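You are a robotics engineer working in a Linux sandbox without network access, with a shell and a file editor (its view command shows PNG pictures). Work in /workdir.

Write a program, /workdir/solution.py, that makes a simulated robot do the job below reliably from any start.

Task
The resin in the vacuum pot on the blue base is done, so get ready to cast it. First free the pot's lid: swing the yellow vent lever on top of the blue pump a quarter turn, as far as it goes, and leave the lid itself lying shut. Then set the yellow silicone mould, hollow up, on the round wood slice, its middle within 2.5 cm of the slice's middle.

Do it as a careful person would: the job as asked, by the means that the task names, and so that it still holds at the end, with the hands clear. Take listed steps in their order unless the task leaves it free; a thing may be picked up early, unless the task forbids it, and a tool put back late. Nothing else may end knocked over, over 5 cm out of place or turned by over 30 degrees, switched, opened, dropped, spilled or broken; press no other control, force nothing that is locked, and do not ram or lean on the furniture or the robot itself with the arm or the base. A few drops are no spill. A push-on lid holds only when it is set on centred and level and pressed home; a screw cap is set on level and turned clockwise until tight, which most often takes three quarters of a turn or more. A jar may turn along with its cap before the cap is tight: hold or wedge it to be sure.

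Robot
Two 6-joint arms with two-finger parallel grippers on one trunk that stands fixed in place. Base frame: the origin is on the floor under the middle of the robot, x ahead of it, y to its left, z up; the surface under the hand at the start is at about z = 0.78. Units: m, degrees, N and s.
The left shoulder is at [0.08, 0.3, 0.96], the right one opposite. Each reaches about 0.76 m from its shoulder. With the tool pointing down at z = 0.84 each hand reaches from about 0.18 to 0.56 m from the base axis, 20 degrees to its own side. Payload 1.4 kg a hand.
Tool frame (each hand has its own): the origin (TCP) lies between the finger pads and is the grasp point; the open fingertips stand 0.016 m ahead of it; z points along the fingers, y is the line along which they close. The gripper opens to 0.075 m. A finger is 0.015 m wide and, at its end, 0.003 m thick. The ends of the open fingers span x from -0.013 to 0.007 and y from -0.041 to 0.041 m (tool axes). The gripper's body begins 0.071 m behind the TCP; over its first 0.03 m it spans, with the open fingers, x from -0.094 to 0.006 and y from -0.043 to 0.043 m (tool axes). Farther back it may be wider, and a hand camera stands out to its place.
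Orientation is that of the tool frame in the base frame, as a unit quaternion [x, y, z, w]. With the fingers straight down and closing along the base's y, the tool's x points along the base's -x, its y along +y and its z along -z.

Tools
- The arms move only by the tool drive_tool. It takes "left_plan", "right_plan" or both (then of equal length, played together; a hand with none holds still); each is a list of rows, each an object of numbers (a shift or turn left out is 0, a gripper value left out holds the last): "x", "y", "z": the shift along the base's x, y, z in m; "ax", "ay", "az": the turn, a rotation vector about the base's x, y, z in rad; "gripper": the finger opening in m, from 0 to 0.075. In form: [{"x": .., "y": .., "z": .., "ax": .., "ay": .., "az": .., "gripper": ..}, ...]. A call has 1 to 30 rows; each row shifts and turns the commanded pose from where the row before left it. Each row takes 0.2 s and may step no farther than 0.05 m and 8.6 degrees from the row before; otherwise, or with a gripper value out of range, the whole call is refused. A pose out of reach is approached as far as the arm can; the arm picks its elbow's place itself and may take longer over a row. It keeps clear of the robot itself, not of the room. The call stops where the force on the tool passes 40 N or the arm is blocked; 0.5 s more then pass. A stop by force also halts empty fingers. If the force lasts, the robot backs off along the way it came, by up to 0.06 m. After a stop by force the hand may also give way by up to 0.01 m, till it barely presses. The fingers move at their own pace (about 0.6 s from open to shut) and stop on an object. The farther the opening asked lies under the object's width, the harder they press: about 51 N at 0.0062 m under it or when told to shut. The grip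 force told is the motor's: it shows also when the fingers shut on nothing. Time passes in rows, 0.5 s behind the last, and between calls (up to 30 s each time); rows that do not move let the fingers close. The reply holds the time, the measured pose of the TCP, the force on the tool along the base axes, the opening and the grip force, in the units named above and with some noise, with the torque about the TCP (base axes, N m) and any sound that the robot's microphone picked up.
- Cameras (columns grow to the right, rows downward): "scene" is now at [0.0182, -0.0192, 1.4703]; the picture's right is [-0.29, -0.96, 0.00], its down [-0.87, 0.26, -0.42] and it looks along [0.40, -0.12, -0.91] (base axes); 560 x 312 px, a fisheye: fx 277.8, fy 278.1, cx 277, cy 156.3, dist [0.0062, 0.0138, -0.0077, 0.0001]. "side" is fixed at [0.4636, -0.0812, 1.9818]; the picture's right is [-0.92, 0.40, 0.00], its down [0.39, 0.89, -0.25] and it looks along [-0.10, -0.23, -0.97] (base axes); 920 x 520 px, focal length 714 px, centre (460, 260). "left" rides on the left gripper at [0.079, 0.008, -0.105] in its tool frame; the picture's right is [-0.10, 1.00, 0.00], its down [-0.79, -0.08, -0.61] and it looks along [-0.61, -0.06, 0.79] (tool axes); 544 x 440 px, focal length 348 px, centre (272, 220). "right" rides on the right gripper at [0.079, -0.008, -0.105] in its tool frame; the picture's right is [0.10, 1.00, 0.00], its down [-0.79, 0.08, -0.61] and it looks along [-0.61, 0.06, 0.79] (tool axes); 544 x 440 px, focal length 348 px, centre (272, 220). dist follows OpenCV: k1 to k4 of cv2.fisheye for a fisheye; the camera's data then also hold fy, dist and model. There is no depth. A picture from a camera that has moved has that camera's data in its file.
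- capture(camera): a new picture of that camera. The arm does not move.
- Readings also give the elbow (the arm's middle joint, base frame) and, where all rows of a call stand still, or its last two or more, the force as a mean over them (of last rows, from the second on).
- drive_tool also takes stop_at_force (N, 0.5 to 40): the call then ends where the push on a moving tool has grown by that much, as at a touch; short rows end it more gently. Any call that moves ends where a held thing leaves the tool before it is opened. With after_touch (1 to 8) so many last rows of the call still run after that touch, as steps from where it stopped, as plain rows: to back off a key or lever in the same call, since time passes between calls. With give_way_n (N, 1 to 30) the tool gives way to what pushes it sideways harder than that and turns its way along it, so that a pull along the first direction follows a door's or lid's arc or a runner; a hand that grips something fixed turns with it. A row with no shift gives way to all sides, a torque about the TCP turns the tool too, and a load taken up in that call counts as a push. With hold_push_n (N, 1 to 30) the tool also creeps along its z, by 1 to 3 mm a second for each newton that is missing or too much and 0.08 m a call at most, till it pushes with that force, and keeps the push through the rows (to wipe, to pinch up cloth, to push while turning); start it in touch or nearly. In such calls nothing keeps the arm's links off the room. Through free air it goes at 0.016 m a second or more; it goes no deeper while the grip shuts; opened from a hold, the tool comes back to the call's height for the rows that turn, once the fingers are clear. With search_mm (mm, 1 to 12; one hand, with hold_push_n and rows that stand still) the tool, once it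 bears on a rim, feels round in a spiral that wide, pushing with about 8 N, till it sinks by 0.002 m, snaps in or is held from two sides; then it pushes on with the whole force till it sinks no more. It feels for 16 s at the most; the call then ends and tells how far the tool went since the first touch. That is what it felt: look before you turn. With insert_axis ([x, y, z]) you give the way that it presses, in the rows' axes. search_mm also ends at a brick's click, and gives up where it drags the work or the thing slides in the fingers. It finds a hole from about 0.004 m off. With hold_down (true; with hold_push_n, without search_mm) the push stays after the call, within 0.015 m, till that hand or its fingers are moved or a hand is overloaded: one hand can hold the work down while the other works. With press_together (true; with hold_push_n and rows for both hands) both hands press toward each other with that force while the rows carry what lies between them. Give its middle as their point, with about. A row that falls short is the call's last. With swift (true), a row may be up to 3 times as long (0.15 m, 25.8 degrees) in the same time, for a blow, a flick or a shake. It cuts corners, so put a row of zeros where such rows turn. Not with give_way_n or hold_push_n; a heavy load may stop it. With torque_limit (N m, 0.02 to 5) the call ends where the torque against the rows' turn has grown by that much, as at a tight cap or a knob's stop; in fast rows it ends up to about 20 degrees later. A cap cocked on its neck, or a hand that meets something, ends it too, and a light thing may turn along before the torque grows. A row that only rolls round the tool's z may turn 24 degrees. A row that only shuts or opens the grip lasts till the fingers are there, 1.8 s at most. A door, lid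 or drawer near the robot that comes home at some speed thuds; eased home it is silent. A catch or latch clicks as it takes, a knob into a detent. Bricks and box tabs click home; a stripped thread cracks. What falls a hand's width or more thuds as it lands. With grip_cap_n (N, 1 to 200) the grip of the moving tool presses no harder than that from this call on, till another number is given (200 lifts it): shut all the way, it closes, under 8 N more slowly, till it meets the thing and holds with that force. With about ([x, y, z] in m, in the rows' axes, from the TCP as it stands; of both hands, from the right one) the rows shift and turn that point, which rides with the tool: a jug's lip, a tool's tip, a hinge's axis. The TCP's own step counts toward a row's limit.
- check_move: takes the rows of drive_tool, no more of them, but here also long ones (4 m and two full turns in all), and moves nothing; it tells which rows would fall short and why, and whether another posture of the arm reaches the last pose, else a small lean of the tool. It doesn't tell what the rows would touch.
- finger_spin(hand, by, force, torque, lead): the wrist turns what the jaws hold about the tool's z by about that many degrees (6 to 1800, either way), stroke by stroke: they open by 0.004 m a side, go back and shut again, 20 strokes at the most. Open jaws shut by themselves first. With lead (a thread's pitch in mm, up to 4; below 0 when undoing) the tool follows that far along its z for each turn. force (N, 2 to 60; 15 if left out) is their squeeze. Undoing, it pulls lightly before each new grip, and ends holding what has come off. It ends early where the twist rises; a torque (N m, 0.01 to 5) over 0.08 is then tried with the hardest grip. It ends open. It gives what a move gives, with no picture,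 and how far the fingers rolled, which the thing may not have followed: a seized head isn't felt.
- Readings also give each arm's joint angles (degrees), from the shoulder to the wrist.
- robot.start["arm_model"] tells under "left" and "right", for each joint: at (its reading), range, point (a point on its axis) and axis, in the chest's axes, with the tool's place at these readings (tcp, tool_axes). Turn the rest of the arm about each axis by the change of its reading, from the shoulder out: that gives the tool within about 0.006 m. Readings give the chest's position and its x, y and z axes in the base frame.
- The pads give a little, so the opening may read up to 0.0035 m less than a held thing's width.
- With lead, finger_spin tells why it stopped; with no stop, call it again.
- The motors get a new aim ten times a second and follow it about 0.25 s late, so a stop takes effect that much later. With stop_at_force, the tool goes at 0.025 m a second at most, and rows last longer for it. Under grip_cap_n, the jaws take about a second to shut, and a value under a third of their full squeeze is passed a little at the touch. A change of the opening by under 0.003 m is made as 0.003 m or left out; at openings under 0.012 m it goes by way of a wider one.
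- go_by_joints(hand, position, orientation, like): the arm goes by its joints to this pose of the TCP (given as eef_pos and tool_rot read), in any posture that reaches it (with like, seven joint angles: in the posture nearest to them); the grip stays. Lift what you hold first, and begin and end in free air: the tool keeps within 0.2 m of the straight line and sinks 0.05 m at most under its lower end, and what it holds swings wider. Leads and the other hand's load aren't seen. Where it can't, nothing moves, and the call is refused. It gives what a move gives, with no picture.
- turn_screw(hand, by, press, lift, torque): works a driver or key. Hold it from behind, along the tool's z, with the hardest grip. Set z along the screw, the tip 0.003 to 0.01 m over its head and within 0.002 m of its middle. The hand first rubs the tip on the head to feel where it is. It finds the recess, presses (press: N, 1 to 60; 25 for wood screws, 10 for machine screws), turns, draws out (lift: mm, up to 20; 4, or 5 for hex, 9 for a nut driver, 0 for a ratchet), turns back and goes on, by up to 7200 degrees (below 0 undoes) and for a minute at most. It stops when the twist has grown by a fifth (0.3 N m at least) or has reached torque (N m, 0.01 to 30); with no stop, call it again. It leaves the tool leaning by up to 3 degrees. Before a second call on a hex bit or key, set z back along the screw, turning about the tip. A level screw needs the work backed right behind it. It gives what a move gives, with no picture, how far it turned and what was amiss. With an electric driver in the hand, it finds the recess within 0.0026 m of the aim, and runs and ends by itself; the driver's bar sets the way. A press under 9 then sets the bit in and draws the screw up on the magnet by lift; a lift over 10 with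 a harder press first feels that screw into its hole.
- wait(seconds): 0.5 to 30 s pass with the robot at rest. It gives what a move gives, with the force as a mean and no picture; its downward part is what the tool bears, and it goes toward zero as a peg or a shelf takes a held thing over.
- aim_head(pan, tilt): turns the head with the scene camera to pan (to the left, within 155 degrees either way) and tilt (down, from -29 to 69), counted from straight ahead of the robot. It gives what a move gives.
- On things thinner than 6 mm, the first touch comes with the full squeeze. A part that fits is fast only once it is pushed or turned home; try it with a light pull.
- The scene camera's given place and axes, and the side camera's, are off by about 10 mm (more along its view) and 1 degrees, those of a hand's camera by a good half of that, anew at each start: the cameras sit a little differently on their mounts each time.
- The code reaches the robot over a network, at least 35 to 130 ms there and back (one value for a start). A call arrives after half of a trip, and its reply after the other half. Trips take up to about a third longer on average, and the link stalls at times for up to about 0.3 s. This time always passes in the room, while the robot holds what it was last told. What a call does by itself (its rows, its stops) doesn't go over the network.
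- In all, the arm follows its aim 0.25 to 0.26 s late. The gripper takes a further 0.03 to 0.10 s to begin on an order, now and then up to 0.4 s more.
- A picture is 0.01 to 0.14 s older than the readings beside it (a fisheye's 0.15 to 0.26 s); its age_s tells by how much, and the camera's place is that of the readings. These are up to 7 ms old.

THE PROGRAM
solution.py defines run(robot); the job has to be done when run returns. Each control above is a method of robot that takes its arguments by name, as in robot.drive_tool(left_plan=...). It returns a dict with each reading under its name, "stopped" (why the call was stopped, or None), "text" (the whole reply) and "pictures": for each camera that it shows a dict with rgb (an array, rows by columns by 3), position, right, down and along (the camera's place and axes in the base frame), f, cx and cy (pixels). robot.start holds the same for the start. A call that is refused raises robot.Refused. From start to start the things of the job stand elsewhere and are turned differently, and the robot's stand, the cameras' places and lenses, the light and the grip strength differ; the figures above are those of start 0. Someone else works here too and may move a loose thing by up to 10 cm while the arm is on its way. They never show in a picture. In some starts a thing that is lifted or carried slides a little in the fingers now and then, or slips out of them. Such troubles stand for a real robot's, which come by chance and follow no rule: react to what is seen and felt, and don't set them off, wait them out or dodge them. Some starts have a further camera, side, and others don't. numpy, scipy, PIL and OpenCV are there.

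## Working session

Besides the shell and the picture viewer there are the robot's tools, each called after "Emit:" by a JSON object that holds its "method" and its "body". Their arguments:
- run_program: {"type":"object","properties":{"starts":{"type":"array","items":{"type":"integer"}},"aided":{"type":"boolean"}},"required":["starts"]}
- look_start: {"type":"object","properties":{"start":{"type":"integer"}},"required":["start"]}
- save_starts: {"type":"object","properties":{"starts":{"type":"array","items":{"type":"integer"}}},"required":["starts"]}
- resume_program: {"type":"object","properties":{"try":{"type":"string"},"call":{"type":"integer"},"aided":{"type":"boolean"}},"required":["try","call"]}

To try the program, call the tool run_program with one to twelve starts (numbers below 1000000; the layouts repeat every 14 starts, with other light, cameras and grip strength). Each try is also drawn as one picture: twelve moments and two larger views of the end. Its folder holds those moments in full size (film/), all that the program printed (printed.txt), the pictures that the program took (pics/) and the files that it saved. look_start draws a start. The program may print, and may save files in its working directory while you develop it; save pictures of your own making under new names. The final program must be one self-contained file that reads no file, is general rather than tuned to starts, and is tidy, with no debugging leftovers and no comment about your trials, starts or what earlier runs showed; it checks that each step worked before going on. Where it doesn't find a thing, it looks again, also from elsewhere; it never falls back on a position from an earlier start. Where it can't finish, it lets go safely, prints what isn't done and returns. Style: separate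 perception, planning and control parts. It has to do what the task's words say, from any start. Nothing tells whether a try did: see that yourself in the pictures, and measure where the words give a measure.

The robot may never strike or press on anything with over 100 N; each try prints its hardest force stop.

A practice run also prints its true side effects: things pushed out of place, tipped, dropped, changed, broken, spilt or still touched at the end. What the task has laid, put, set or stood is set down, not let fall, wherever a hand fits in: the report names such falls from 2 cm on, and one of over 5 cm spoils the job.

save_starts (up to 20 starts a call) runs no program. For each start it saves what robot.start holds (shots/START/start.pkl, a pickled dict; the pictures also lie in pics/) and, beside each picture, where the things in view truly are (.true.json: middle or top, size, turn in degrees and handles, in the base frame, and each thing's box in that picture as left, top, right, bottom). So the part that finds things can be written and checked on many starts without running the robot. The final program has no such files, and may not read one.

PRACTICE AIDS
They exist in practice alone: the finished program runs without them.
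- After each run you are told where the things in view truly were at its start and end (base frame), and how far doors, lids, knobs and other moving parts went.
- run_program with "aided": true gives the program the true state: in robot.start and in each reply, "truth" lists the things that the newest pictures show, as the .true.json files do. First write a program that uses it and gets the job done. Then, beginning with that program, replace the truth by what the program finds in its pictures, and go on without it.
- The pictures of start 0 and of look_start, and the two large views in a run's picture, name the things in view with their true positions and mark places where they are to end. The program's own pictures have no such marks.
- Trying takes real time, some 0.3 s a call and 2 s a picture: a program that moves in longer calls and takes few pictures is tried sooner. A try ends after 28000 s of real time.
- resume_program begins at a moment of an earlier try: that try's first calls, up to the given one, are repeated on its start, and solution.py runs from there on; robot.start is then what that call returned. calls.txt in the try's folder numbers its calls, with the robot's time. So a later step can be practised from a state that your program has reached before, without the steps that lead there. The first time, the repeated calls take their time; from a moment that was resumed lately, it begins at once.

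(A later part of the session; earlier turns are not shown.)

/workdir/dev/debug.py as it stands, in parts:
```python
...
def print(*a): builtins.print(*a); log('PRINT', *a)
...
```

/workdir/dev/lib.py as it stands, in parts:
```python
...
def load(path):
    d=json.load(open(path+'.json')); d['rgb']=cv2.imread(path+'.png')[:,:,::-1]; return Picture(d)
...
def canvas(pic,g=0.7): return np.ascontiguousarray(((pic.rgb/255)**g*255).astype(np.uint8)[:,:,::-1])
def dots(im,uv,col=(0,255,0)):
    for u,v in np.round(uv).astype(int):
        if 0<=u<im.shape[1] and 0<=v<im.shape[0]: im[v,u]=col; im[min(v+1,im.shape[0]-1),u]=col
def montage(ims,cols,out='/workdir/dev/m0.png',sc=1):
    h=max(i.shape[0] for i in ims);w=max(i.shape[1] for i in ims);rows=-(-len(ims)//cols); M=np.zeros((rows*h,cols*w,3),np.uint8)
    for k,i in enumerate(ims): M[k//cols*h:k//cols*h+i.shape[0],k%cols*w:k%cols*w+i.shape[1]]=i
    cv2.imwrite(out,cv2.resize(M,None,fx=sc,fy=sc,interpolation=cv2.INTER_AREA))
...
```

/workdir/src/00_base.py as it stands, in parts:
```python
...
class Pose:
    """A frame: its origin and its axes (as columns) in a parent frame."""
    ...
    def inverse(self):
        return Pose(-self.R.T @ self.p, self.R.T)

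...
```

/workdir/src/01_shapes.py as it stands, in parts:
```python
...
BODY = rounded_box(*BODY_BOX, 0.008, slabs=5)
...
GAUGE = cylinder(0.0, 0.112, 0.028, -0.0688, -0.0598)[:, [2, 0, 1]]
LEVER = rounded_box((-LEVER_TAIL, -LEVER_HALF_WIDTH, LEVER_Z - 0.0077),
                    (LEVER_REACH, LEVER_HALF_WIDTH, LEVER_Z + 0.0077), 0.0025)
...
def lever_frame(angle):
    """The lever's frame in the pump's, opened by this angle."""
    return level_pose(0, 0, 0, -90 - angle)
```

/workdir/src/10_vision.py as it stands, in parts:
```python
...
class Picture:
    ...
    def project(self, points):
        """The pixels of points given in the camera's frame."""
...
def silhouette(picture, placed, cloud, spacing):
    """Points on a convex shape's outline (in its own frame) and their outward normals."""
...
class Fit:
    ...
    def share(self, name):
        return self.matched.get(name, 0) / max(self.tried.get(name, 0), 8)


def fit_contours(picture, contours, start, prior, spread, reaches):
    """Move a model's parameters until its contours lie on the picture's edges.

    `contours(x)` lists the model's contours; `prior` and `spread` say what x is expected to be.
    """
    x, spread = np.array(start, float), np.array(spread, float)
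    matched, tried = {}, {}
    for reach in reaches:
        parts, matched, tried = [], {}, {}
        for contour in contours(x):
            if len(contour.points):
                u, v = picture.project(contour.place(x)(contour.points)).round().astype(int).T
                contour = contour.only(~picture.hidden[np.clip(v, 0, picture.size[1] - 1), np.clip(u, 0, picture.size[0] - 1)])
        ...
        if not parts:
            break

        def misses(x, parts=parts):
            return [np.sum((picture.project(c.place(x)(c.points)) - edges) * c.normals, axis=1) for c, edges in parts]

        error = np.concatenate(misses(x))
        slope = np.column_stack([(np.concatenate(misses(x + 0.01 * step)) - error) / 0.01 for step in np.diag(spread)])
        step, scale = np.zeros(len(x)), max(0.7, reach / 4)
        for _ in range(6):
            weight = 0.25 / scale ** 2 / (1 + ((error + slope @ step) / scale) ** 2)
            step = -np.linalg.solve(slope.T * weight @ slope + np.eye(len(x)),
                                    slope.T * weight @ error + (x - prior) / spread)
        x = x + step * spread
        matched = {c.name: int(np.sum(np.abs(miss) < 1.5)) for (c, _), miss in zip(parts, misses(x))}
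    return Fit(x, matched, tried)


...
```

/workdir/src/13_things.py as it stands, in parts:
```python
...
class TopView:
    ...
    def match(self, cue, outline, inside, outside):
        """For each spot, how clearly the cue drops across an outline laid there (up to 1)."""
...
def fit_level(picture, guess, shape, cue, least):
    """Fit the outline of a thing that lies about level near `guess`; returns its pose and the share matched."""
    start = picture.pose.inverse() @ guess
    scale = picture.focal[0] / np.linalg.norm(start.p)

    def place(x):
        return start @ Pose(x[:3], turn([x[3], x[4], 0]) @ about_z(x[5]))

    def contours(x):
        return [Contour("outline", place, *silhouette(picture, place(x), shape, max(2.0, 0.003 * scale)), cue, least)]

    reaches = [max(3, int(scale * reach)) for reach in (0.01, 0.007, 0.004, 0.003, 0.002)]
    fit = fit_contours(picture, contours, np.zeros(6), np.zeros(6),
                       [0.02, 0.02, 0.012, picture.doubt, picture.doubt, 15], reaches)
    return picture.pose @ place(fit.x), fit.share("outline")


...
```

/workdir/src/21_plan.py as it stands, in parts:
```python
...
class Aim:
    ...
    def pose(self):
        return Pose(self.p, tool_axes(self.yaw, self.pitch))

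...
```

Emit:
{"method": "run_program", "body": {"starts": [0,3,1], "aided": true}}

```text
start 0: the program ran to its end; ended at 128 s after 95 calls; force stops 0; side effects: none; picture: runs/011_start0/film.png
truly, at the start (base frame, m): vent valve middle [0.569, -0.562, 0.959], turned to 0.0 degrees (shut 0.0, open 90.0); yellow silicone mould middle [0.374, -0.099, 0.788], turned -60.0 degrees; large wood slice face top [0.39, -0.237, 0.794], turned 168.0 degrees; rusty nail middle [0.157, -0.695, 0.785], turned -118.0 degrees; kitchen scale tare button middle [0.236, -0.544, 0.799], slid to -0.0 (shut 0.0, open 0.002); rusty nail middle [0.202, -0.742, 0.785], turned -90.0 degrees; big rusty nail middle [0.088, -0.698, 0.786], turned -142.0 degrees; kitchen scale middle [0.337, -0.563, 0.789], turned -133.0 degrees; dry piece of bark middle [0.172, -0.792, 0.786], turned -135.0 degrees; compass middle [0.08, -0.764, 0.79], turned -118.0 degrees; wooden stirring stick middle [0.344, -0.879, 0.784], turned -49.0 degrees; foam brush middle [0.06, -0.915, 0.79], turned -166.0 degrees; wooden stirring stick middle [0.331, -0.892, 0.784], turned -44.0 degrees; wooden stirring stick middle [0.317, -0.906, 0.784], turned -39.0 degrees; resin-coated bark middle [-0.033, -0.861, 0.787], turned -135.0 degrees; vacuum pump switch middle [0.535, -0.504, 0.838], turned to -14.0 degrees (shut -14.0, open 14.0)
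truly, at the end (base frame, m): vent valve middle [0.569, -0.562, 0.959], turned to 0.0 degrees (shut 0.0, open 90.0); yellow silicone mould middle [0.386, -0.239, 0.802], turned -60.0 degrees; large wood slice face top [0.39, -0.237, 0.794], turned 168.0 degrees; kitchen scale tare button middle [0.236, -0.544, 0.799], slid to -0.0 (shut 0.0, open 0.002); rusty nail middle [0.157, -0.695, 0.785], turned -118.0 degrees; big rusty nail middle [0.088, -0.698, 0.786], turned -142.0 degrees; kitchen scale middle [0.337, -0.563, 0.789], turned -133.0 degrees; rusty nail middle [0.202, -0.742, 0.785], turned -90.0 degrees; rusty nail middle [0.066, -0.723, 0.785], turned -11.0 degrees; big rusty nail middle [0.039, -0.717, 0.786], turned 79.0 degrees; rusty nail middle [0.07, -0.754, 0.785], turned -162.0 degrees; compass needle middle [0.078, -0.763, 0.792], turned to 0.0 degrees (shut 0.0, open 360.0); compass middle [0.08, -0.764, 0.79], turned -118.0 degrees; dry piece of bark middle [0.172, -0.792, 0.786], turned -135.0 degrees; work lamp arm middle [0.297, -0.882, 1.198], turned to 0.0 degrees (shut 0.0, open -75.0); vacuum pump switch middle [0.535, -0.504, 0.838], turned to -14.0 degrees (shut -14.0, open 14.0)
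truly, parts that move: vent valve turns from 0 (shut) to 90 (open) degrees: 0 at the start, 0 to 0 on the way, 0 at the end; kitchen scale tare button slides from 0 (shut) to 2 (open) mm: -0 at the start, -0 to -0 on the way, -0 at the end; vacuum pump switch turns from -14 (shut) to 14 (open) degrees: -14 at the start, -14 to -14 on the way, -14 at the end; degasser lid turns from 0 (shut) to 100 (open) degrees: -0 at the start, -0 to -0 on the way, -0 at the end; work lamp arm turns from 0 (shut) to -75 (open) degrees: 0 at the start, 0 to 0 on the way, 0 at the end; compass needle turns from 0 (shut) to 360 (open) degrees: 0 at the start, 0 to 0 on the way, 0 at the end
the hand's camera does not show the pump clearly
the hand's camera does not show the pump clearly
the hand's camera does not show the pump clearly
no hand reaches both the mould and the slice
no hand reaches both the mould and the slice
no hand reaches both the mould and the slice

start 3: the program ran to its end; ended at 220 s after 140 calls; force stops 0; side effects: none; picture: runs/011_start3/film.png
truly, at the start (base frame, m): vent valve middle [0.75, 0.005, 0.959], turned to 0.0 degrees (shut 0.0, open 90.0); yellow silicone mould middle [0.23, 0.075, 0.788], turned 70.0 degrees; large wood slice face top [0.247, 0.209, 0.794], turned -96.0 degrees; kitchen scale tare button middle [0.441, -0.152, 0.799], slid to -0.0 (shut 0.0, open 0.002); big rusty nail middle [0.506, -0.432, 0.786], turned -97.0 degrees; rusty nail middle [0.553, -0.38, 0.785], turned -73.0 degrees; rough wood slice middle [0.247, 0.209, 0.787], turned -46.0 degrees; rusty nail middle [0.508, -0.465, 0.785], turned 34.0 degrees; big rusty nail middle [0.484, -0.479, 0.786], turned 124.0 degrees; rusty nail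 middle [0.532, -0.484, 0.785], turned -117.0 degrees; rusty nail middle [0.618, -0.383, 0.785], turned -45.0 degrees; compass middle [0.546, -0.484, 0.79], turned -73.0 degrees; kitchen scale middle [0.525, -0.094, 0.789], turned -88.0 degrees; dry piece of bark middle [0.631, -0.438, 0.786], turned -90.0 degrees; resin-wet nail middle [0.52, -0.629, 0.792], turned -90.0 degrees; resin-wet nail middle [0.515, -0.631, 0.792], turned 91.0 degrees
truly, at the end (base frame, m): vent valve middle [0.733, 0.022, 0.959], turned to 90.0 degrees (shut 0.0, open 90.0); yellow silicone mould middle [0.221, -0.001, 0.788], turned 65.0 degrees; large wood slice face top [0.247, 0.209, 0.794], turned -96.0 degrees; rough wood slice middle [0.247, 0.209, 0.787], turned -46.0 degrees; kitchen scale tare button middle [0.441, -0.152, 0.799], slid to -0.0 (shut 0.0, open 0.002); big rusty nail middle [0.506, -0.432, 0.786], turned -97.0 degrees; rusty nail middle [0.553, -0.38, 0.785], turned -73.0 degrees; big rusty nail middle [0.484, -0.479, 0.786], turned 124.0 degrees; rusty nail middle [0.508, -0.465, 0.785], turned 34.0 degrees; rusty nail middle [0.532, -0.484, 0.785], turned -117.0 degrees; kitchen scale middle [0.525, -0.094, 0.789], turned -88.0 degrees; compass needle middle [0.544, -0.485, 0.792], turned to 0.0 degrees (shut 0.0, open 360.0); compass middle [0.546, -0.484, 0.79], turned -73.0 degrees; rusty nail middle [0.618, -0.383, 0.785], turned -45.0 degrees; dry piece of bark middle [0.631, -0.438, 0.786], turned -90.0 degrees; resin-coated bark middle [0.536, -0.632, 0.787], turned -90.0 degrees
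truly, parts that move: vent valve turns from 0 (shut) to 90 (open) degrees: 0 at the start, 0 to 90 on the way, 90 at the end; kitchen scale tare button slides from 0 (shut) to 2 (open) mm: -0 at the start, -0 to -0 on the way, -0 at the end; vacuum pump switch turns from -14 (shut) to 14 (open) degrees: -14 at the start, -14 to -14 on the way, -14 at the end; degasser lid turns from 0 (shut) to 100 (open) degrees: -0 at the start, -0 to -0 on the way, -0 at the end; work lamp arm turns from 0 (shut) to -75 (open) degrees: 0 at the start, 0 to 0 on the way, 0 at the end; vacuum gauge needle turns from 0 (shut) to 275 (open) degrees: -0 at the start, -0 to -0 on the way, -0 at the end; work lamp switch turns from -14 (shut) to 14 (open) degrees: 14 at the start, 14 to 14 on the way, 14 at the end; compass needle turns from 0 (shut) to 360 (open) degrees: 0 at the start, 0 to 0 on the way, 0 at the end
the hand's camera does not show the mould
the hand's camera does not show the mould
the hand's camera does not show the mould
the hand's camera does not show the mould

start 1: the program ran to its end; ended at 144 s after 97 calls; force stops 0; side effects: none; picture: runs/011_start1/film.png
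truly, at the start (base frame, m): vent valve middle [0.545, 0.7, 0.959], turned to 0.0 degrees (shut 0.0, open 90.0); yellow silicone mould middle [0.381, 0.172, 0.788], turned -136.0 degrees; large wood slice face top [0.294, 0.327, 0.794], turned 138.0 degrees; plastic cup middle [0.368, 0.75, 0.871], turned 0.0 degrees; degasser lid middle [0.368, 0.754, 0.954], turned to -0.0 degrees (shut 0.0, open 100.0); sponge middle [-0.06, 0.63, 0.816]; rough wood slice middle [0.294, 0.327, 0.787], turned -172.0 degrees
truly, at the end (base frame, m): vent valve middle [0.528, 0.683, 0.959], turned to 90.0 degrees (shut 0.0, open 90.0); yellow silicone mould middle [0.294, 0.331, 0.802], turned -140.0 degrees; large wood slice face top [0.294, 0.327, 0.794], turned 139.0 degrees; degasser lid middle [0.368, 0.754, 0.954], turned to -0.0 degrees (shut 0.0, open 100.0); sponge middle [-0.06, 0.63, 0.816]; plastic cup middle [0.368, 0.75, 0.871], turned 0.0 degrees; rough wood slice middle [0.294, 0.327, 0.787], turned -171.0 degrees; vacuum pump switch middle [0.528, 0.635, 0.838], turned to -14.0 degrees (shut -14.0, open 14.0)
truly, parts that move: vent valve turns from 0 (shut) to 90 (open) degrees: 0 at the start, 0 to 90 on the way, 90 at the end; degasser lid turns from 0 (shut) to 100 (open) degrees: -0 at the start, -0 to -0 on the way, -0 at the end; vacuum pump switch turns from -14 (shut) to 14 (open) degrees: -14 at the start, -14 to -14 on the way, -14 at the end; vacuum gauge needle turns from 0 (shut) to 275 (open) degrees: -0 at the start, -0 to -0 on the way, -0 at the end
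the hand's camera does not show the mould
done
```

```bash
cd /workdir/runs; cut -c1-170 011_start1/log.txt; echo; grep -n -A3 "look" 011_start0/log.txt | head -20 | cut -c1-170;  grep -A30 plan_pick 011_start3/log.txt | head -24 | cut -c1-170; ls 011_start1/pics | grep png | tr '\n' ' '; ls 011_start0/pics | grep png | tr '\n' ' '; ls 011_start3/pics | grep png | tr '\n' ' '
```

```text
[3] find_pump [526.6 724.6 780. ] yaw 91.2 up [0. 0.]
[3] plan_push Push(side='left', yaw=8, pitch=10)
[7] look left tip [ 482.8  626.3 1021.1] q0.94 t=13.0 lever 0.0 mould [0.381, 0.172, 0.788] -136.0 tilt 0
[7] fit_pump_close [522.7 708.2 775.8] yaw 89.9 up [ 2.7 -1.7] ; 1.140
[7]   tip in pump [-75.4  13.8 247.3] angle 1.1
[7] plan_push Push(side='left', yaw=10, pitch=10)
[9]   settled miss [-1.2 -0.3 -0.7] bias [ 2.1 -1.3 -3.1] F [-4.7 -1.4 -0.5]
[11] look left tip [557.7 664.3 949.3] q0.94 t=19.6 lever 0.0 mould [0.381, 0.172, 0.788] -136.0 tilt 0
[11] fit_pump_close [528.9 696.2 782.6] yaw 91.2 up [ 2.5 -1.8] ; 1.300
[11]   tip in pump [-21.4 -58.1 170.3] angle 1.3
[15]   settled miss [-0.7 -0.7  1.6] bias [-1.3  1.6 17.1] F [ 2.9  2.2 -3.1]
[17] look left tip [555.1 679.6 953.9] q0.94 t=25.2 lever 0.0 mould [0.381, 0.172, 0.788] -136.0 tilt 0
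[17] fit_pump_close [530.3 700.  784.2] yaw 91.4 up [ 2.4 -1.9] ; 0.757
[17]   tip in pump [ -9.  -54.2 171.7] angle 0.8
[21]   settled miss [-0.2  0.3 -1.9] bias [-0.5 -0.3 -5.5] F [6.8 2.3 1.1]
[23] look left tip [550.6 707.3 957.2] q0.94 t=31.9 lever 0.0 mould [0.381, 0.172, 0.788] -136.0 tilt 0
[23] fit_pump_close [529.8 696.5 779.9] yaw 91.6 up [ 2.2 -1.4] ; 0.259
[23]   tip in pump [ 21.  -51.2 179.3] angle 0.3
[24]   moved 11 miss [-11.3   1.3  15.3] F [ 8.9  2.2 -1.8] t=38.1 lever 90.0 mould [0.381, 0.172, 0.788] -136.0 tilt 0
[29] look left tip [ 485.4  626.8 1016.6] q0.94 t=46.3 lever 90.0 mould [0.381, 0.172, 0.788] -136.0 tilt 0
[29] fit_pump_close [517.  702.2 779.1] yaw 91.3 up [ 3.1 -1.5] ; 89.358
[29]   tip in pump [-69.4   8.7 239.4] angle 89.4
[33] find_mould [395.8 184.2 770.9] yaw 133.8 up [0.2 0.1]
[33] find_slice [289.5 335.  786.9] yaw -2.4 up [-0.2 -0.2]
[33] plan_pick left ; Aim [392.6 180.4 796. ] 314 90
[36] look left tip [391.3 182.3 871.5] q0.94 t=60.6 lever 90.0 mould [0.381, 0.172, 0.788] -136.0 tilt 0
[36] find_mould [379.4 179.5 779. ] yaw 131.8 up [-0.1  0.1]
[36]   tip in mould [ -4.1 -10.7  92.5]
[36] shows_hollow True
[38]   settled miss [ 0.7 -0.4  0.7] bias [-2.8  0.1 -4.8] F [1.2 0.3 1.7]
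[40] look left tip [379.8 178.5 813.2] q0.94 t=64.5 lever 90.0 mould [0.465, 0.199, 0.788] -130.0 tilt 0
[40] find_mould [465.  203.6 781.5] yaw 133.1 up [-1.3  0.4]
[40]   tip in mould [41.3 78.9 33.4]
[43]   settled miss [-0.5  0.7  1. ] bias [ 0.   1.3 -3. ] F [-5.3  0.9  0. ]
[45] look left tip [466.2 201.7 813.8] q0.94 t=70.3 lever 90.0 mould [0.465, 0.199, 0.788] -130.0 tilt 0
[45] find_mould [464.6 204.7 780.8] yaw 137.4 up [ 0.7 -1.7]
[45]   tip in mould [-0.2  0.6 33. ]
[47]   settled miss [-1.8 -0.2 -0. ] bias [-3.1  0.8 -5. ] F [ 4.  -1.2  3.4]
[49] look left tip [468.2 202.6 780.8] q0.94 t=74.8 lever 90.0 mould [0.465, 0.199, 0.788] -130.0 tilt 0
[49] find_mould [465.  202.1 781.6] yaw 137.3 up [ 1.1 -3.3]
[49]   tip in mould [-0.1 -2.5 -0.9]
[51]   grip (0.0,) 0.0545 F [-0.9 -0.2  1.9]
[53]   settled miss [-1.3  0.5 -1.5] bias [ 3.5 -2.1  7. ] F [-6.4  2.9 -2.4]
[55] look left tip [468.2 202.3 813.4] q0.94 t=82.4 lever 90.0 mould [0.467, 0.201, 0.82] -130.0 tilt 1
[55] find_mould None
[57]   grip (0.075,) 0.0745 F [-1.9  1.2 -1.1]
[59] PRINT the hand's camera does not show the mould
[62] find_mould [482.2 216.7 773.7] yaw 141.9 up [0.1 0.1]
[62] find_slice [289.5 335.  786.9] yaw -2.2 up [-0.2 -0.2]
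[62] plan_pick left ; Aim [477.6 215.3 796.1] 322 80
[65] look left tip [481.4 216.8 873.2] q0.94 t=101.7 lever 90.0 mould [0.465, 0.201, 0.788] -130.0 tilt 0
[65] find_mould [461.2 204.7 777.2] yaw 137.8 up [-0.2  0.6]
[65]   tip in mould [ -5.8 -22.   95.6]
[65] shows_hollow True
[68]   settled miss [ 0.3 -0.4  1.2] bias [-3.9 -1.9 -6.6] F [0.7 0.7 2.4]
[70] look left tip [461.8 204.7 811.3] q0.94 t=107.3 lever 90.0 mould [0.465, 0.201, 0.788] -130.0 tilt 0
[70] find_mould [464.  203.4 777.8] yaw 137.1 up [ 0.6 -3.3]
[70]   tip in mould [ 5.9 -0.7 33. ]
[71]   settled miss [-0.9 -0.3 -0.6] bias [-3.9 -1.9 -6.6] F [-0.8  0.8  3.6]
[73] look left tip [466.6 200.4 779. ] q0.94 t=111.0 lever 90.0 mould [0.465, 0.201, 0.788] -130.0 tilt 0
[73] find_mould [465.2 201.9 777.9] yaw 136.8 up [ 0.4 -3.2]
[73]   tip in mould [-0.   0.2  0.7]
[75]   grip (0.0,) 0.0545 F [-1.1  0.7  1.8]
[77]   settled miss [-0.7  0.7  2.5] bias [ 2.8 -2.7  5.4] F [-5.5  0.9 -2.5]
[79] look left tip [466.5 199.3 806. ] q0.94 t=118.3 lever 90.0 mould [0.464, 0.199, 0.814] -131.0 tilt 2
[79] find_mould [466.9 197.4 800.7] yaw 136.8 up [-0.8 -1.3]
[79]   tip in mould [ 3.6 -1.2  4.9]
[79] find_slice None
[83]   settled miss [-0.  -0.7  0.7] bias [2.5 1.4 0.9] F [-2.7 -1.   0.7]
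[85] look left tip [292.  341.  812.5] q0.94 t=127.3 lever 90.0 mould [0.293, 0.343, 0.821] -140.0 tilt 2
[85] find_mould [292.2 339.3 807.3] yaw 127.0 up [-1.6 -0.7]
[85]   tip in mould [ 3.4 -0.9  4.9]
[85] find_slice [289.6 327.  778.5] yaw -0.3 up [ 1.1 -0.2]
[87]   settled miss [-1.   0.4 -0.2] bias [-1.4 -0.7  1.6] F [ 3.2  0.4 -1.5]
[89] look left tip [290.9 328.1 813.9] q0.94 t=130.5 lever 90.0 mould [0.292, 0.331, 0.823] -141.0 tilt 2
[89] find_mould [291.  326.  808.6] yaw 126.6 up [-2.  -0.7]
[89]   tip in mould [ 3.7 -1.3  5. ]
[89] find_slice [289.2 326.9 777.2] yaw 0.6 up [ 3.2 -0.7]
[90]   settled miss [-2.1  0.  -3.7] bias [-1.4 -0.7  1.6] F [-0.2  0.8  1.7]
[92]   grip (0.075,) 0.0745 F [0.8 0.1 0.8]
[97] find_mould [300.4 347.8 780.5] yaw 130.7 up [0.1 0.1]
[97] find_slice [291.1 337.7 780.8] yaw -1.5 up [-0.1 -0.1]
[97] PRINT done
[97] END t=144.2 lever 90.0 mould [0.294, 0.331, 0.802] -140.0 tilt 0

3:[7] look right tip [ 511.5 -582.2 1027.6] q0.91 t=12.0 lever 0.0 mould [0.374, -0.099, 0.788] -60.0 tilt 0
4-[7] fit_pump_close [ 581.  -563.7  782.3] yaw -42.8 up [-0.3  3.4] ; 0.637
5-[7]   tip in pump [  0.9 -94.6 242.2] angle 0.6
6-[7] plan_push Push(side='right', yaw=62, pitch=30)
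--
8:[10] look right tip [ 510.8 -571.4  962.5] q0.91 t=15.9 lever 0.0 mould [0.374, -0.099, 0.788] -60.0 tilt 0
9-[10] fit_pump_close [ 584.3 -560.2  781.8] yaw -43.5 up [-1.1  3.3] ; 0.251
10-[10]   tip in pump [ -2.7 -81.1 178.9] angle 0.3
11-[12]   settled miss [0.4 0.4 0.6] bias [ 4.3 -1.3 -2.9] F [-4.4  4.6 -1.3]
12:[14] look right tip [ 534.7 -563.5  958.2] q0.91 t=19.7 lever 0.0 mould [0.374, -0.099, 0.788] -60.0 tilt 0
13-[14] fit_pump_close None
14:[16] look right tip [ 534.8 -563.5  958.2] q0.91 t=20.9 lever 0.0 mould [0.374, -0.099, 0.788] -60.0 tilt 0
15-[16] fit_pump_close None
16-[19] PRINT the hand's camera does not show the pump clearly
17-[22] find_pump [ 592.6 -559.3  780. ] yaw -44.9 up [0. 0.]
--
19:[25] look right tip [ 509.6 -585.1 1026. ] q0.91 t=36.7 lever 0.0 mould [0.374, -0.099, 0.788] -60.0 tilt 0
20-[25] fit_pump_close [ 580.7 -563.7  782. ] yaw -42.7 up [-0.2  3.4] ; 0.768
21-[25]   tip in pump [  1.2 -98.2 240.7] angle 0.8
22-[25] plan_push Push(side='right', yaw=62, pitch=30)
[76] plan_pick left ; Aim [225.2  76.1 794.4] 335 110
[79] look left tip [221.7  80.  870. ] q0.97 t=122.9 lever 90.0 mould [0.23, 0.075, 0.788] 70.0 tilt 0
[79] find_mould [228.1  80.5 784.8] yaw 155.7 up [-0.  -2.1]
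[79]   tip in mould [ 8.8  0.1 85.8]
[79] shows_hollow True
[81]   settled miss [-0.5 -0.5 -0.2] bias [-2.2  0.7 -3.1] F [0.6 0.  1.3]
[83] look left tip [229.8  77.4 819. ] q0.97 t=126.9 lever 90.0 mould [0.221, -0.001, 0.788] 65.0 tilt 0
[83] find_mould [218.    5.6 785.2] yaw 150.1 up [ 0.1 -0. ]
[83]   tip in mould [ 27.6 -68.   34.4]
[85]   settled miss [ 0.3 -1.4  1.3] bias [-2.2  0.7 -3.1] F [-3.4  4.8 -0.1]
[87] look left tip [219.3   6.  818.3] q0.97 t=131.4 lever 90.0 mould [0.221, -0.001, 0.788] 65.0 tilt 0
[87] find_mould [220.    5.5 785.7] yaw 150.3 up [ 0.1 -3. ]
[87]   tip in mould [ 3.7 -1.6 33.1]
[88]   settled miss [-0.  -0.2 -1.9] bias [-2.2  0.7 -3.1] F [-1.   0.9  2.4]
[90] look left tip [221.7   3.  787.1] q0.97 t=135.0 lever 90.0 mould [0.221, -0.001, 0.788] 65.0 tilt 0
[90] find_mould None
[92] PRINT the hand's camera does not show the mould
[95] find_mould [213.2   5.6 762.6] yaw 150.9 up [ 0.1 -0. ]
[95] find_slice [236.9 213.6 773.2] yaw 0.9 up [0.  0.1]
[95] plan_pick left ; Aim [215.3   1.9 794.4] 331 110
[98] look left tip [210.4   4.5 870.3] q0.97 t=152.2 lever 90.0 mould [0.221, -0.001, 0.788] 65.0 tilt 0
[98] find_mould [220.7   6.1 785.3] yaw 150.5 up [ 0.1 -2. ]
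[98]   tip in mould [11.6  3.9 85.6]
[98] shows_hollow True
000_left.png 000_right.png 000_scene.png 000_side.png 003_scene.png 008_left.png 013_left.png 020_left.png 027_left.png 035_left.png 040_scene.png 044_left.png 048_left.png 055_left.png 059_left.png 067_left.png 075_scene.png 079_left.png 085_left.png 088_left.png 095_left.png 102_left.png 107_left.png 116_scene.png 000_left.png 000_right.png 000_scene.png 000_side.png 003_scene.png 008_right.png 012_right.png 016_right.png 019_right.png 026_scene.png 030_right.png 034_right.png 039_right.png 041_right.png 049_scene.png 053_right.png 057_right.png 062_right.png 064_right.png 072_scene.png 076_right.png 080_right.png 084_right.png 091_right.png 096_right.png 107_scene.png 110_scene.png 113_scene.png 000_left.png 000_right.png 000_scene.png 000_side.png 003_scene.png 007_right.png 012_right.png 018_right.png 025_right.png 033_right.png 041_right.png 047_right.png 052_right.png 055_right.png 059_right.png 067_right.png 072_right.png 077_right.png 080_right.png 088_right.png 093_scene.png 097_left.png 101_left.png 106_left.png 109_left.png 116_scene.png 119_left.png 125_left.png 129_left.png 135_scene.png 138_left.png 144_left.png 147_left.png 153_scene.png 156_left.png 161_left.png 164_left.png 
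```

```bash
cd /workdir/dev; cat >> lib.py <<'E'
import os,re
def calls(run,names=None):
    """Replay records: (index, name, picture, args, truth, file)."""
    recs=pickle.load(open(f'/workdir/runs/{run}/calls.pkl','rb'))
    files=[f[:-5] for f in sorted(glob.glob(f'/workdir/runs/{run}/pics/*.json')) if 'true' not in f and not os.path.basename(f).startswith('000')]
    lines=[l for l in open(f'/workdir/runs/{run}/calls.txt')]
    order=sorted({r[0] for r in recs})
    P=[np.array(json.load(open(f+'.json'))['position']) for f in files]
    k=-1;last=None
    for n,name,p,R,doubt,hid,args,T in recs:
        if n!=last:
            k+=1;last=n
            while np.linalg.norm(P[k]-p)>0.03: k+=1
        if names and name not in names: continue
        pic=load(files[k]); pic.pose=Pose(p,R); pic.doubt=doubt; pic.hidden=np.unpackbits(hid)[:pic.light.size].reshape(pic.light.shape)>0
        yield n,name,pic,[Pose(*a) if isinstance(a,tuple) and len(a)==2 and np.shape(a[1])==(3,3) else a for a in args],T,files[k]
def draw(pic,pose=None,clouds=(),label=''):
    im=canvas(pic,0.8); e=cv2.morphologyEx(pic.hidden.astype(np.uint8),cv2.MORPH_GRADIENT,np.ones((2,2)))>0; im[e]=(0,0,255)
    if pose is not None:
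        for c in clouds:
            v=pic.pose.inverse()@pose; dots(im,pic.project(v(silhouette(pic,v,c,3)[0])))
    cv2.putText(im,label,(3,14),0,.5,(0,255,255)); return im
E
cat > t_rep.py <<'E'
from lib import *
import sys
names=sys.argv[1].split(','); ims=[]; cnt=0
for run in sys.argv[2:]:
    for n,name,pic,args,T,f in calls(os.path.basename(run.rstrip('/')),names):
        r=globals()[name](pic,*args); cnt+=1
        if r is None or r is False:
            print(run,n,name,os.path.basename(f)); 
            ims.append(draw(pic,args[1] if name=='fit_pump_close' else None,(BODY,GAUGE,lever_frame(args[2][0])(LEVER)) if name=='fit_pump_close' else (),f'{run[-11:]} {n} {name}'))
print(cnt,'calls',len(ims),'fail')
if ims: montage(ims[:12],4,sc=0.85)
E
python t_rep.py fit_pump_close,find_mould,find_slice runs/011*
```

```text
runs/011_start0 14 fit_pump_close 016_right
runs/011_start0 16 fit_pump_close 019_right
runs/011_start0 33 fit_pump_close 039_right
runs/011_start0 35 fit_pump_close 041_right
runs/011_start0 52 fit_pump_close 062_right
runs/011_start0 54 fit_pump_close 064_right
runs/011_start0 76 find_slice 091_right
runs/011_start1 55 find_mould 067_left
runs/011_start1 79 find_slice 095_left
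runs/011_start3 90 find_mould 109_left
runs/011_start3 107 find_mould 129_left
runs/011_start3 123 find_mould 147_left
runs/011_start3 138 find_mould 164_left
88 calls 13 fail
```

View /workdir/dev/m0.png

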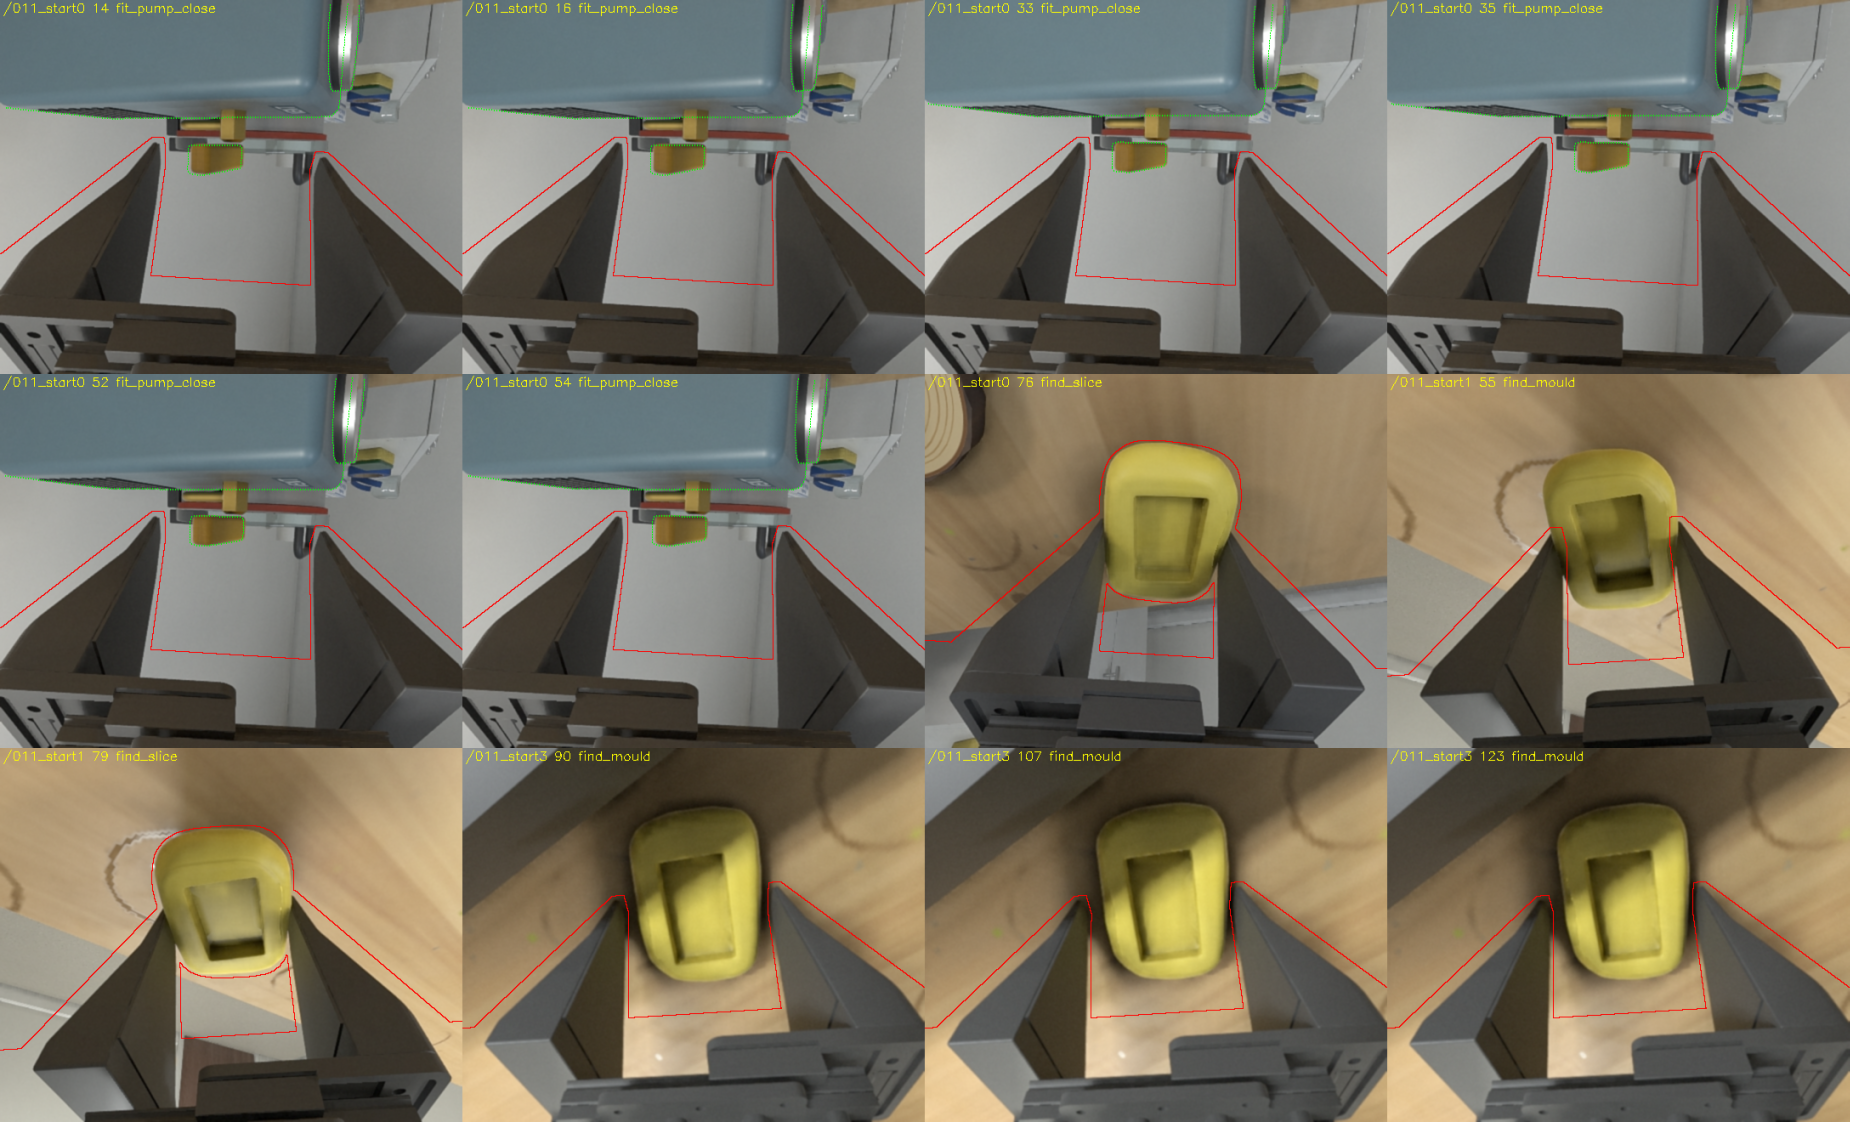

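```bash
cd /workdir; python - <<'E'
s=open('src/10_vision.py').read()
s=s.replace("def fit_contours(picture, contours, start, prior, spread, reaches):","def fit_contours(picture, contours, start, prior, spread, reaches, grain=1.5):")
s=s.replace('''`prior` and `spread` say what x is expected to be.''','''`prior` and `spread` say what x is expected
    to be; an edge within `grain` pixels of its contour is a match.''')
s=s.replace("max(0.7, reach / 4)","max(grain / 2, reach / 4)").replace("np.abs(miss) < 1.5","np.abs(miss) < grain")
open('src/10_vision.py','w').write(s)
s=open('src/13_things.py').read()
s=s.replace("[0.02, 0.02, 0.012, picture.doubt, picture.doubt, 15], reaches)","[0.02, 0.02, 0.012, picture.doubt, picture.doubt, 15], reaches, max(1.5, 0.0016 * scale))")
s=s.replace("for reach in (0.01, 0.007, 0.004, 0.003, 0.002)]","for reach in (0.01, 0.007, 0.005, 0.004, 0.003)]")
open('src/13_things.py','w').write(s)
E
cd dev; cat > t_share.py <<'E'
from lib import *
import lib,sys
F=[]; _fc=lib.fit_contours
def fc(*a,**k):
    r=_fc(*a,**k); F.append(r); return r
lib.fit_contours=fc
names=sys.argv[1].split(',')
for run in sys.argv[2:]:
    out=[]
    for n,name,pic,args,T,f in calls(os.path.basename(run.rstrip('/')),names):
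        F.clear(); r=getattr(lib,name)(pic,*args)
        if not F: out.append(f'{n}:-'); continue
        b=max(F,key=lambda f:sum(f.matched.values())) if 'pump' in name else F[0]
        out.append(f"{n}{'!' if r is None else ''}:"+'/'.join(f'{b.share(k)*100:.0f}' for k in b.tried))
    print(run[-11:],' '.join(out))
E
python t_share.py fit_pump_close runs/011*;python t_share.py find_mould runs/011*; python t_share.py find_slice runs/011*; grep -B3 -A12 "find_slice.*" runs/011_start0/log.txt | tail -22 | cut -c1-150; sed -n 1,60p runs/011_start3/log.txt | grep -v fit_pump | cut -c1-130
```

```text
/011_start0 7:81/0/100 10:51/30/98 14!:22/40/100 16!:20/35/100 25:81/0/100 29:44/20/100 33!:15/57/91 35!:21/35/100 44:81/12/100 48:45/33/100 52!:17/52/91 54!:19/57/86
/011_start1 7:71/93 11:73/98/67 17:78/100/59 23:89/68/100 29:82/75
/011_start3 6:74/86/98 10:77/74/100 15:73/85/100 21:76/77/100 28:61/72/100 34:78/77/100 39:75/72/100 43:73/81/100 46:75/80/100 49:64/79/100 55:82/83/97 59:84/86/100 63:79/87/100 66:67/69/98 72:87/86/100
/011_start0 60:100 63:87 67:94 70:100 76:98 80:100 89:100 92:100 95:100
/011_start1 33:88 36:89 40:100 45:92 49:95 55:97 62:87 65:96 70:98 73:99 79:100 85:100 89:100 97:71
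/011_start3 76:100 79:95 83:89 87:94 90:92 95:91 98:97 103:94 107:97 112:91 115:94 120:93 123:92 128:91 131:95 135:95 138:94
/011_start0 60:100 76:- 80:100 89:88 92:88 95:92
/011_start1 33:100 62:100 79:- 85:100 89:100 97:97
/011_start3 76:100 95:100 112:100 128:100
[76]   tip in mould [-2.6 -0.3  5.6]
[76] find_slice None
[78]   settled miss [0.7 0.3 0. ] bias [0.8 1.  2.7] F [ 3.1  1.2 -1.2]
[80] look right tip [ 386.7 -233.4  816.4] q0.91 t=108.3 lever 0.0 mould [0.382, -0.235, 0.823] -60.0 tilt 2
[80] find_mould [ 387.1 -232.4  810.9] yaw 28.0 up [-2.1 -2.9]
[80]   tip in mould [-2.5 -0.5  5.3]
[80] find_slice [ 392.  -236.2  780.8] yaw -1.2 up [-0.5 -0. ]
[82]   settled miss [0.5 0.8 0.2] bias [-0.4 -0.1 -4. ] F [-0.8  0.7  0.9]
[84]   grip (0.075,) 0.0745 F [ 0.1 -0.1  0.5]
[89] find_mould [ 394.9 -243.3  776.9] yaw 25.5 up [ 0.1 -0. ]
[89] find_slice [ 861.8 -561.8  778.4] yaw 1.2 up [ 0.1 -0.2]
[89] plan_pick None
[89] PRINT no hand reaches both the mould and the slice
[92] find_mould [ 395.6 -243.9  775.7] yaw 26.7 up [ 0.1 -0.1]
[92] find_slice [ 861.8 -561.6  778.3] yaw 1.3 up [ 0.1 -0.2]
[92] plan_pick None
[92] PRINT no hand reaches both the mould and the slice
[95] find_mould [ 395.9 -244.1  775.5] yaw 26.9 up [ 0.1 -0.1]
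[95] find_slice [ 862.1 -561.7  778.3] yaw 1.1 up [ 0.1 -0.2]
[95] plan_pick None
[95] PRINT no hand reaches both the mould and the slice
[95] END t=127.7 lever 0.0 mould [0.386, -0.239, 0.802] -60.0 tilt 0
[3] find_pump [749.4  22.6 780. ] yaw -0.5 up [0. 0.]
[3] plan_push Push(side='right', yaw=54, pitch=0)
[6] look right tip [ 621.4  -77.9 1020. ] q0.87 t=10.5 lever 0.0 mould [0.23, 0.075, 0.788] 70.0 tilt 0
[6]   tip in pump [-106.9 -130.7  229.5] angle -0.6
[6] plan_push Push(side='right', yaw=48, pitch=0)
[8]   settled miss [-0.2 -0.6 -1. ] bias [ 2. -1. -4.] F [-4.8 -0.1  1.7]
[10] look right tip [715.2 -26.5 966.8] q0.87 t=17.9 lever 0.0 mould [0.23, 0.075, 0.788] 70.0 tilt 0
[10]   tip in pump [ -6.8 -76.6 172. ] angle 0.5
[13]   settled miss [-0.9  0.2 -1.3] bias [ -0.    1.1 -12.4] F [ 1.5 -0.2  2.6]
[15] look right tip [729.7  -8.4 970.8] q0.87 t=22.7 lever 0.0 mould [0.23, 0.075, 0.788] 70.0 tilt 0
[15]   tip in pump [  8.5 -62.8 175.7] angle 0.7
[19]   settled miss [-0.8  0.8 -0.4] bias [ 1.5  0.6 15.4] F [ 6.4  2.6 -3.4]
[21] look right tip [726.9  -4.5 970.8] q0.87 t=27.6 lever 0.0 mould [0.23, 0.075, 0.788] 70.0 tilt 0
[21]   tip in pump [  5.  -58.  173.5] angle 0.7
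[26]   settled miss [0.2 0.  1.8] bias [  0.1   0.6 -11.3] F [-1.3 -0.3  1.6]
[28] look right tip [743.8  12.4 969.8] q0.87 t=34.5 lever 0.0 mould [0.23, 0.075, 0.788] 70.0 tilt 0
[28]   tip in pump [ 22.7 -42.2 173.8] angle 0.2
[29]   moved 11 miss [0.3 0.9 2.6] F [-11.6  -5.7   1.2] t=40.6 lever 2.0 mould [0.23, 0.075, 0.788] 70.0 tilt 0
[34] look right tip [ 618.8  -76.  1019.8] q0.87 t=49.1 lever 2.0 mould [0.23, 0.075, 0.788] 70.0 tilt 0
[34]   tip in pump [-109.3 -128.8  229.3] angle 0.9
[34] plan_push Push(side='right', yaw=48, pitch=0)
[37]   settled miss [-0.5  0.6  0.5] bias [ 1.3 -1.1 -3.5] F [ 2.4  1.2 -1. ]
[39] look right tip [715.2 -27.9 964.3] q0.87 t=57.3 lever 2.0 mould [0.23, 0.075, 0.788] 70.0 tilt 0
[39]   tip in pump [ -7.  -77.8 169.4] angle 2.4
[41]   settled miss [-0.4 -0.1 -0.6] bias [ 0.6  1.4 -7.6] F [-5.9 -2.2  0.9]
[43] look right tip [727.9  -8.6 970.6] q0.87 t=61.1 lever 2.0 mould [0.23, 0.075, 0.788] 70.0 tilt 0
[43]   tip in pump [  6.8 -62.9 175.6] angle 2.6
[44]   settled miss [-1.5 -0.5  1.3] bias [ 0.6  1.4 -7.6] F [4.  1.4 1.5]
[46] look right tip [726.1  -4.1 968.4] q0.87 t=63.4 lever 2.0 mould [0.23, 0.075, 0.788] 70.0 tilt 0
[46]   tip in pump [  4.9 -58.5 172.9] angle 2.7
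[47]   settled miss [-0.9  0.5 -1.8] bias [ 0.6  1.4 -7.6] F [-17.1  -6.5   0.4]
[49] look right tip [742.9  13.5 972.6] q0.87 t=66.6 lever 2.0 mould [0.23, 0.075, 0.788] 70.0 tilt 0
[49]   tip in pump [ 22.  -41.6 176.6] angle 2.0
[50]   moved 11 miss [-14.   36.3  16.3] F [-21.5 -17.4   1.3] t=72.8 lever 23.8 mould [0.23, 0.075, 0.788] 70.0 tilt 0
[55] look right tip [ 617.6  -75.5 1019.8] q0.87 t=81.3 lever 27.7 mould [0.23, 0.075, 0.788] 70.0 tilt 0
[55]   tip in pump [-110.6 -128.9  228.9] angle 26.7
[55] plan_push Push(side='right', yaw=48, pitch=0)
[57]   settled miss [-0.5 -0.5  1.7] bias [ 2.3  0.5 -5.6] F [-6.5 -1.3  1.3]
[59] look right tip [696.5 -24.1 964. ] q0.87 t=88.3 lever 27.7 mould [0.23, 0.075, 0.788] 70.0 tilt 0
[59]   tip in pump [-25.5 -75.  169.1] angle 27.8
[61]   settled miss [-0.5  0.2  0.5] bias [ 1.6  2.3 -9.5] F [-11.7  -4.    1.6]
[63] look right tip [709.2  -4.8 969.1] q0.87 t=92.2 lever 27.7 mould [0.23, 0.075, 0.788] 70.0 tilt 0
[63]   tip in pump [-12.  -58.8 173.7] angle 28.1
[64]   settled miss [-1.3  0.1  0.6] bias [ 1.6  2.3 -9.5] F [-9.9 -2.9 -0.1]
[66] look right tip [725.3  15.4 969.8] q0.87 t=95.4 lever 27.7 mould [0.23, 0.075, 0.788] 70.0 tilt 0
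[66]   tip in pump [  4.3 -38.8 174.2] angle 28.2
```

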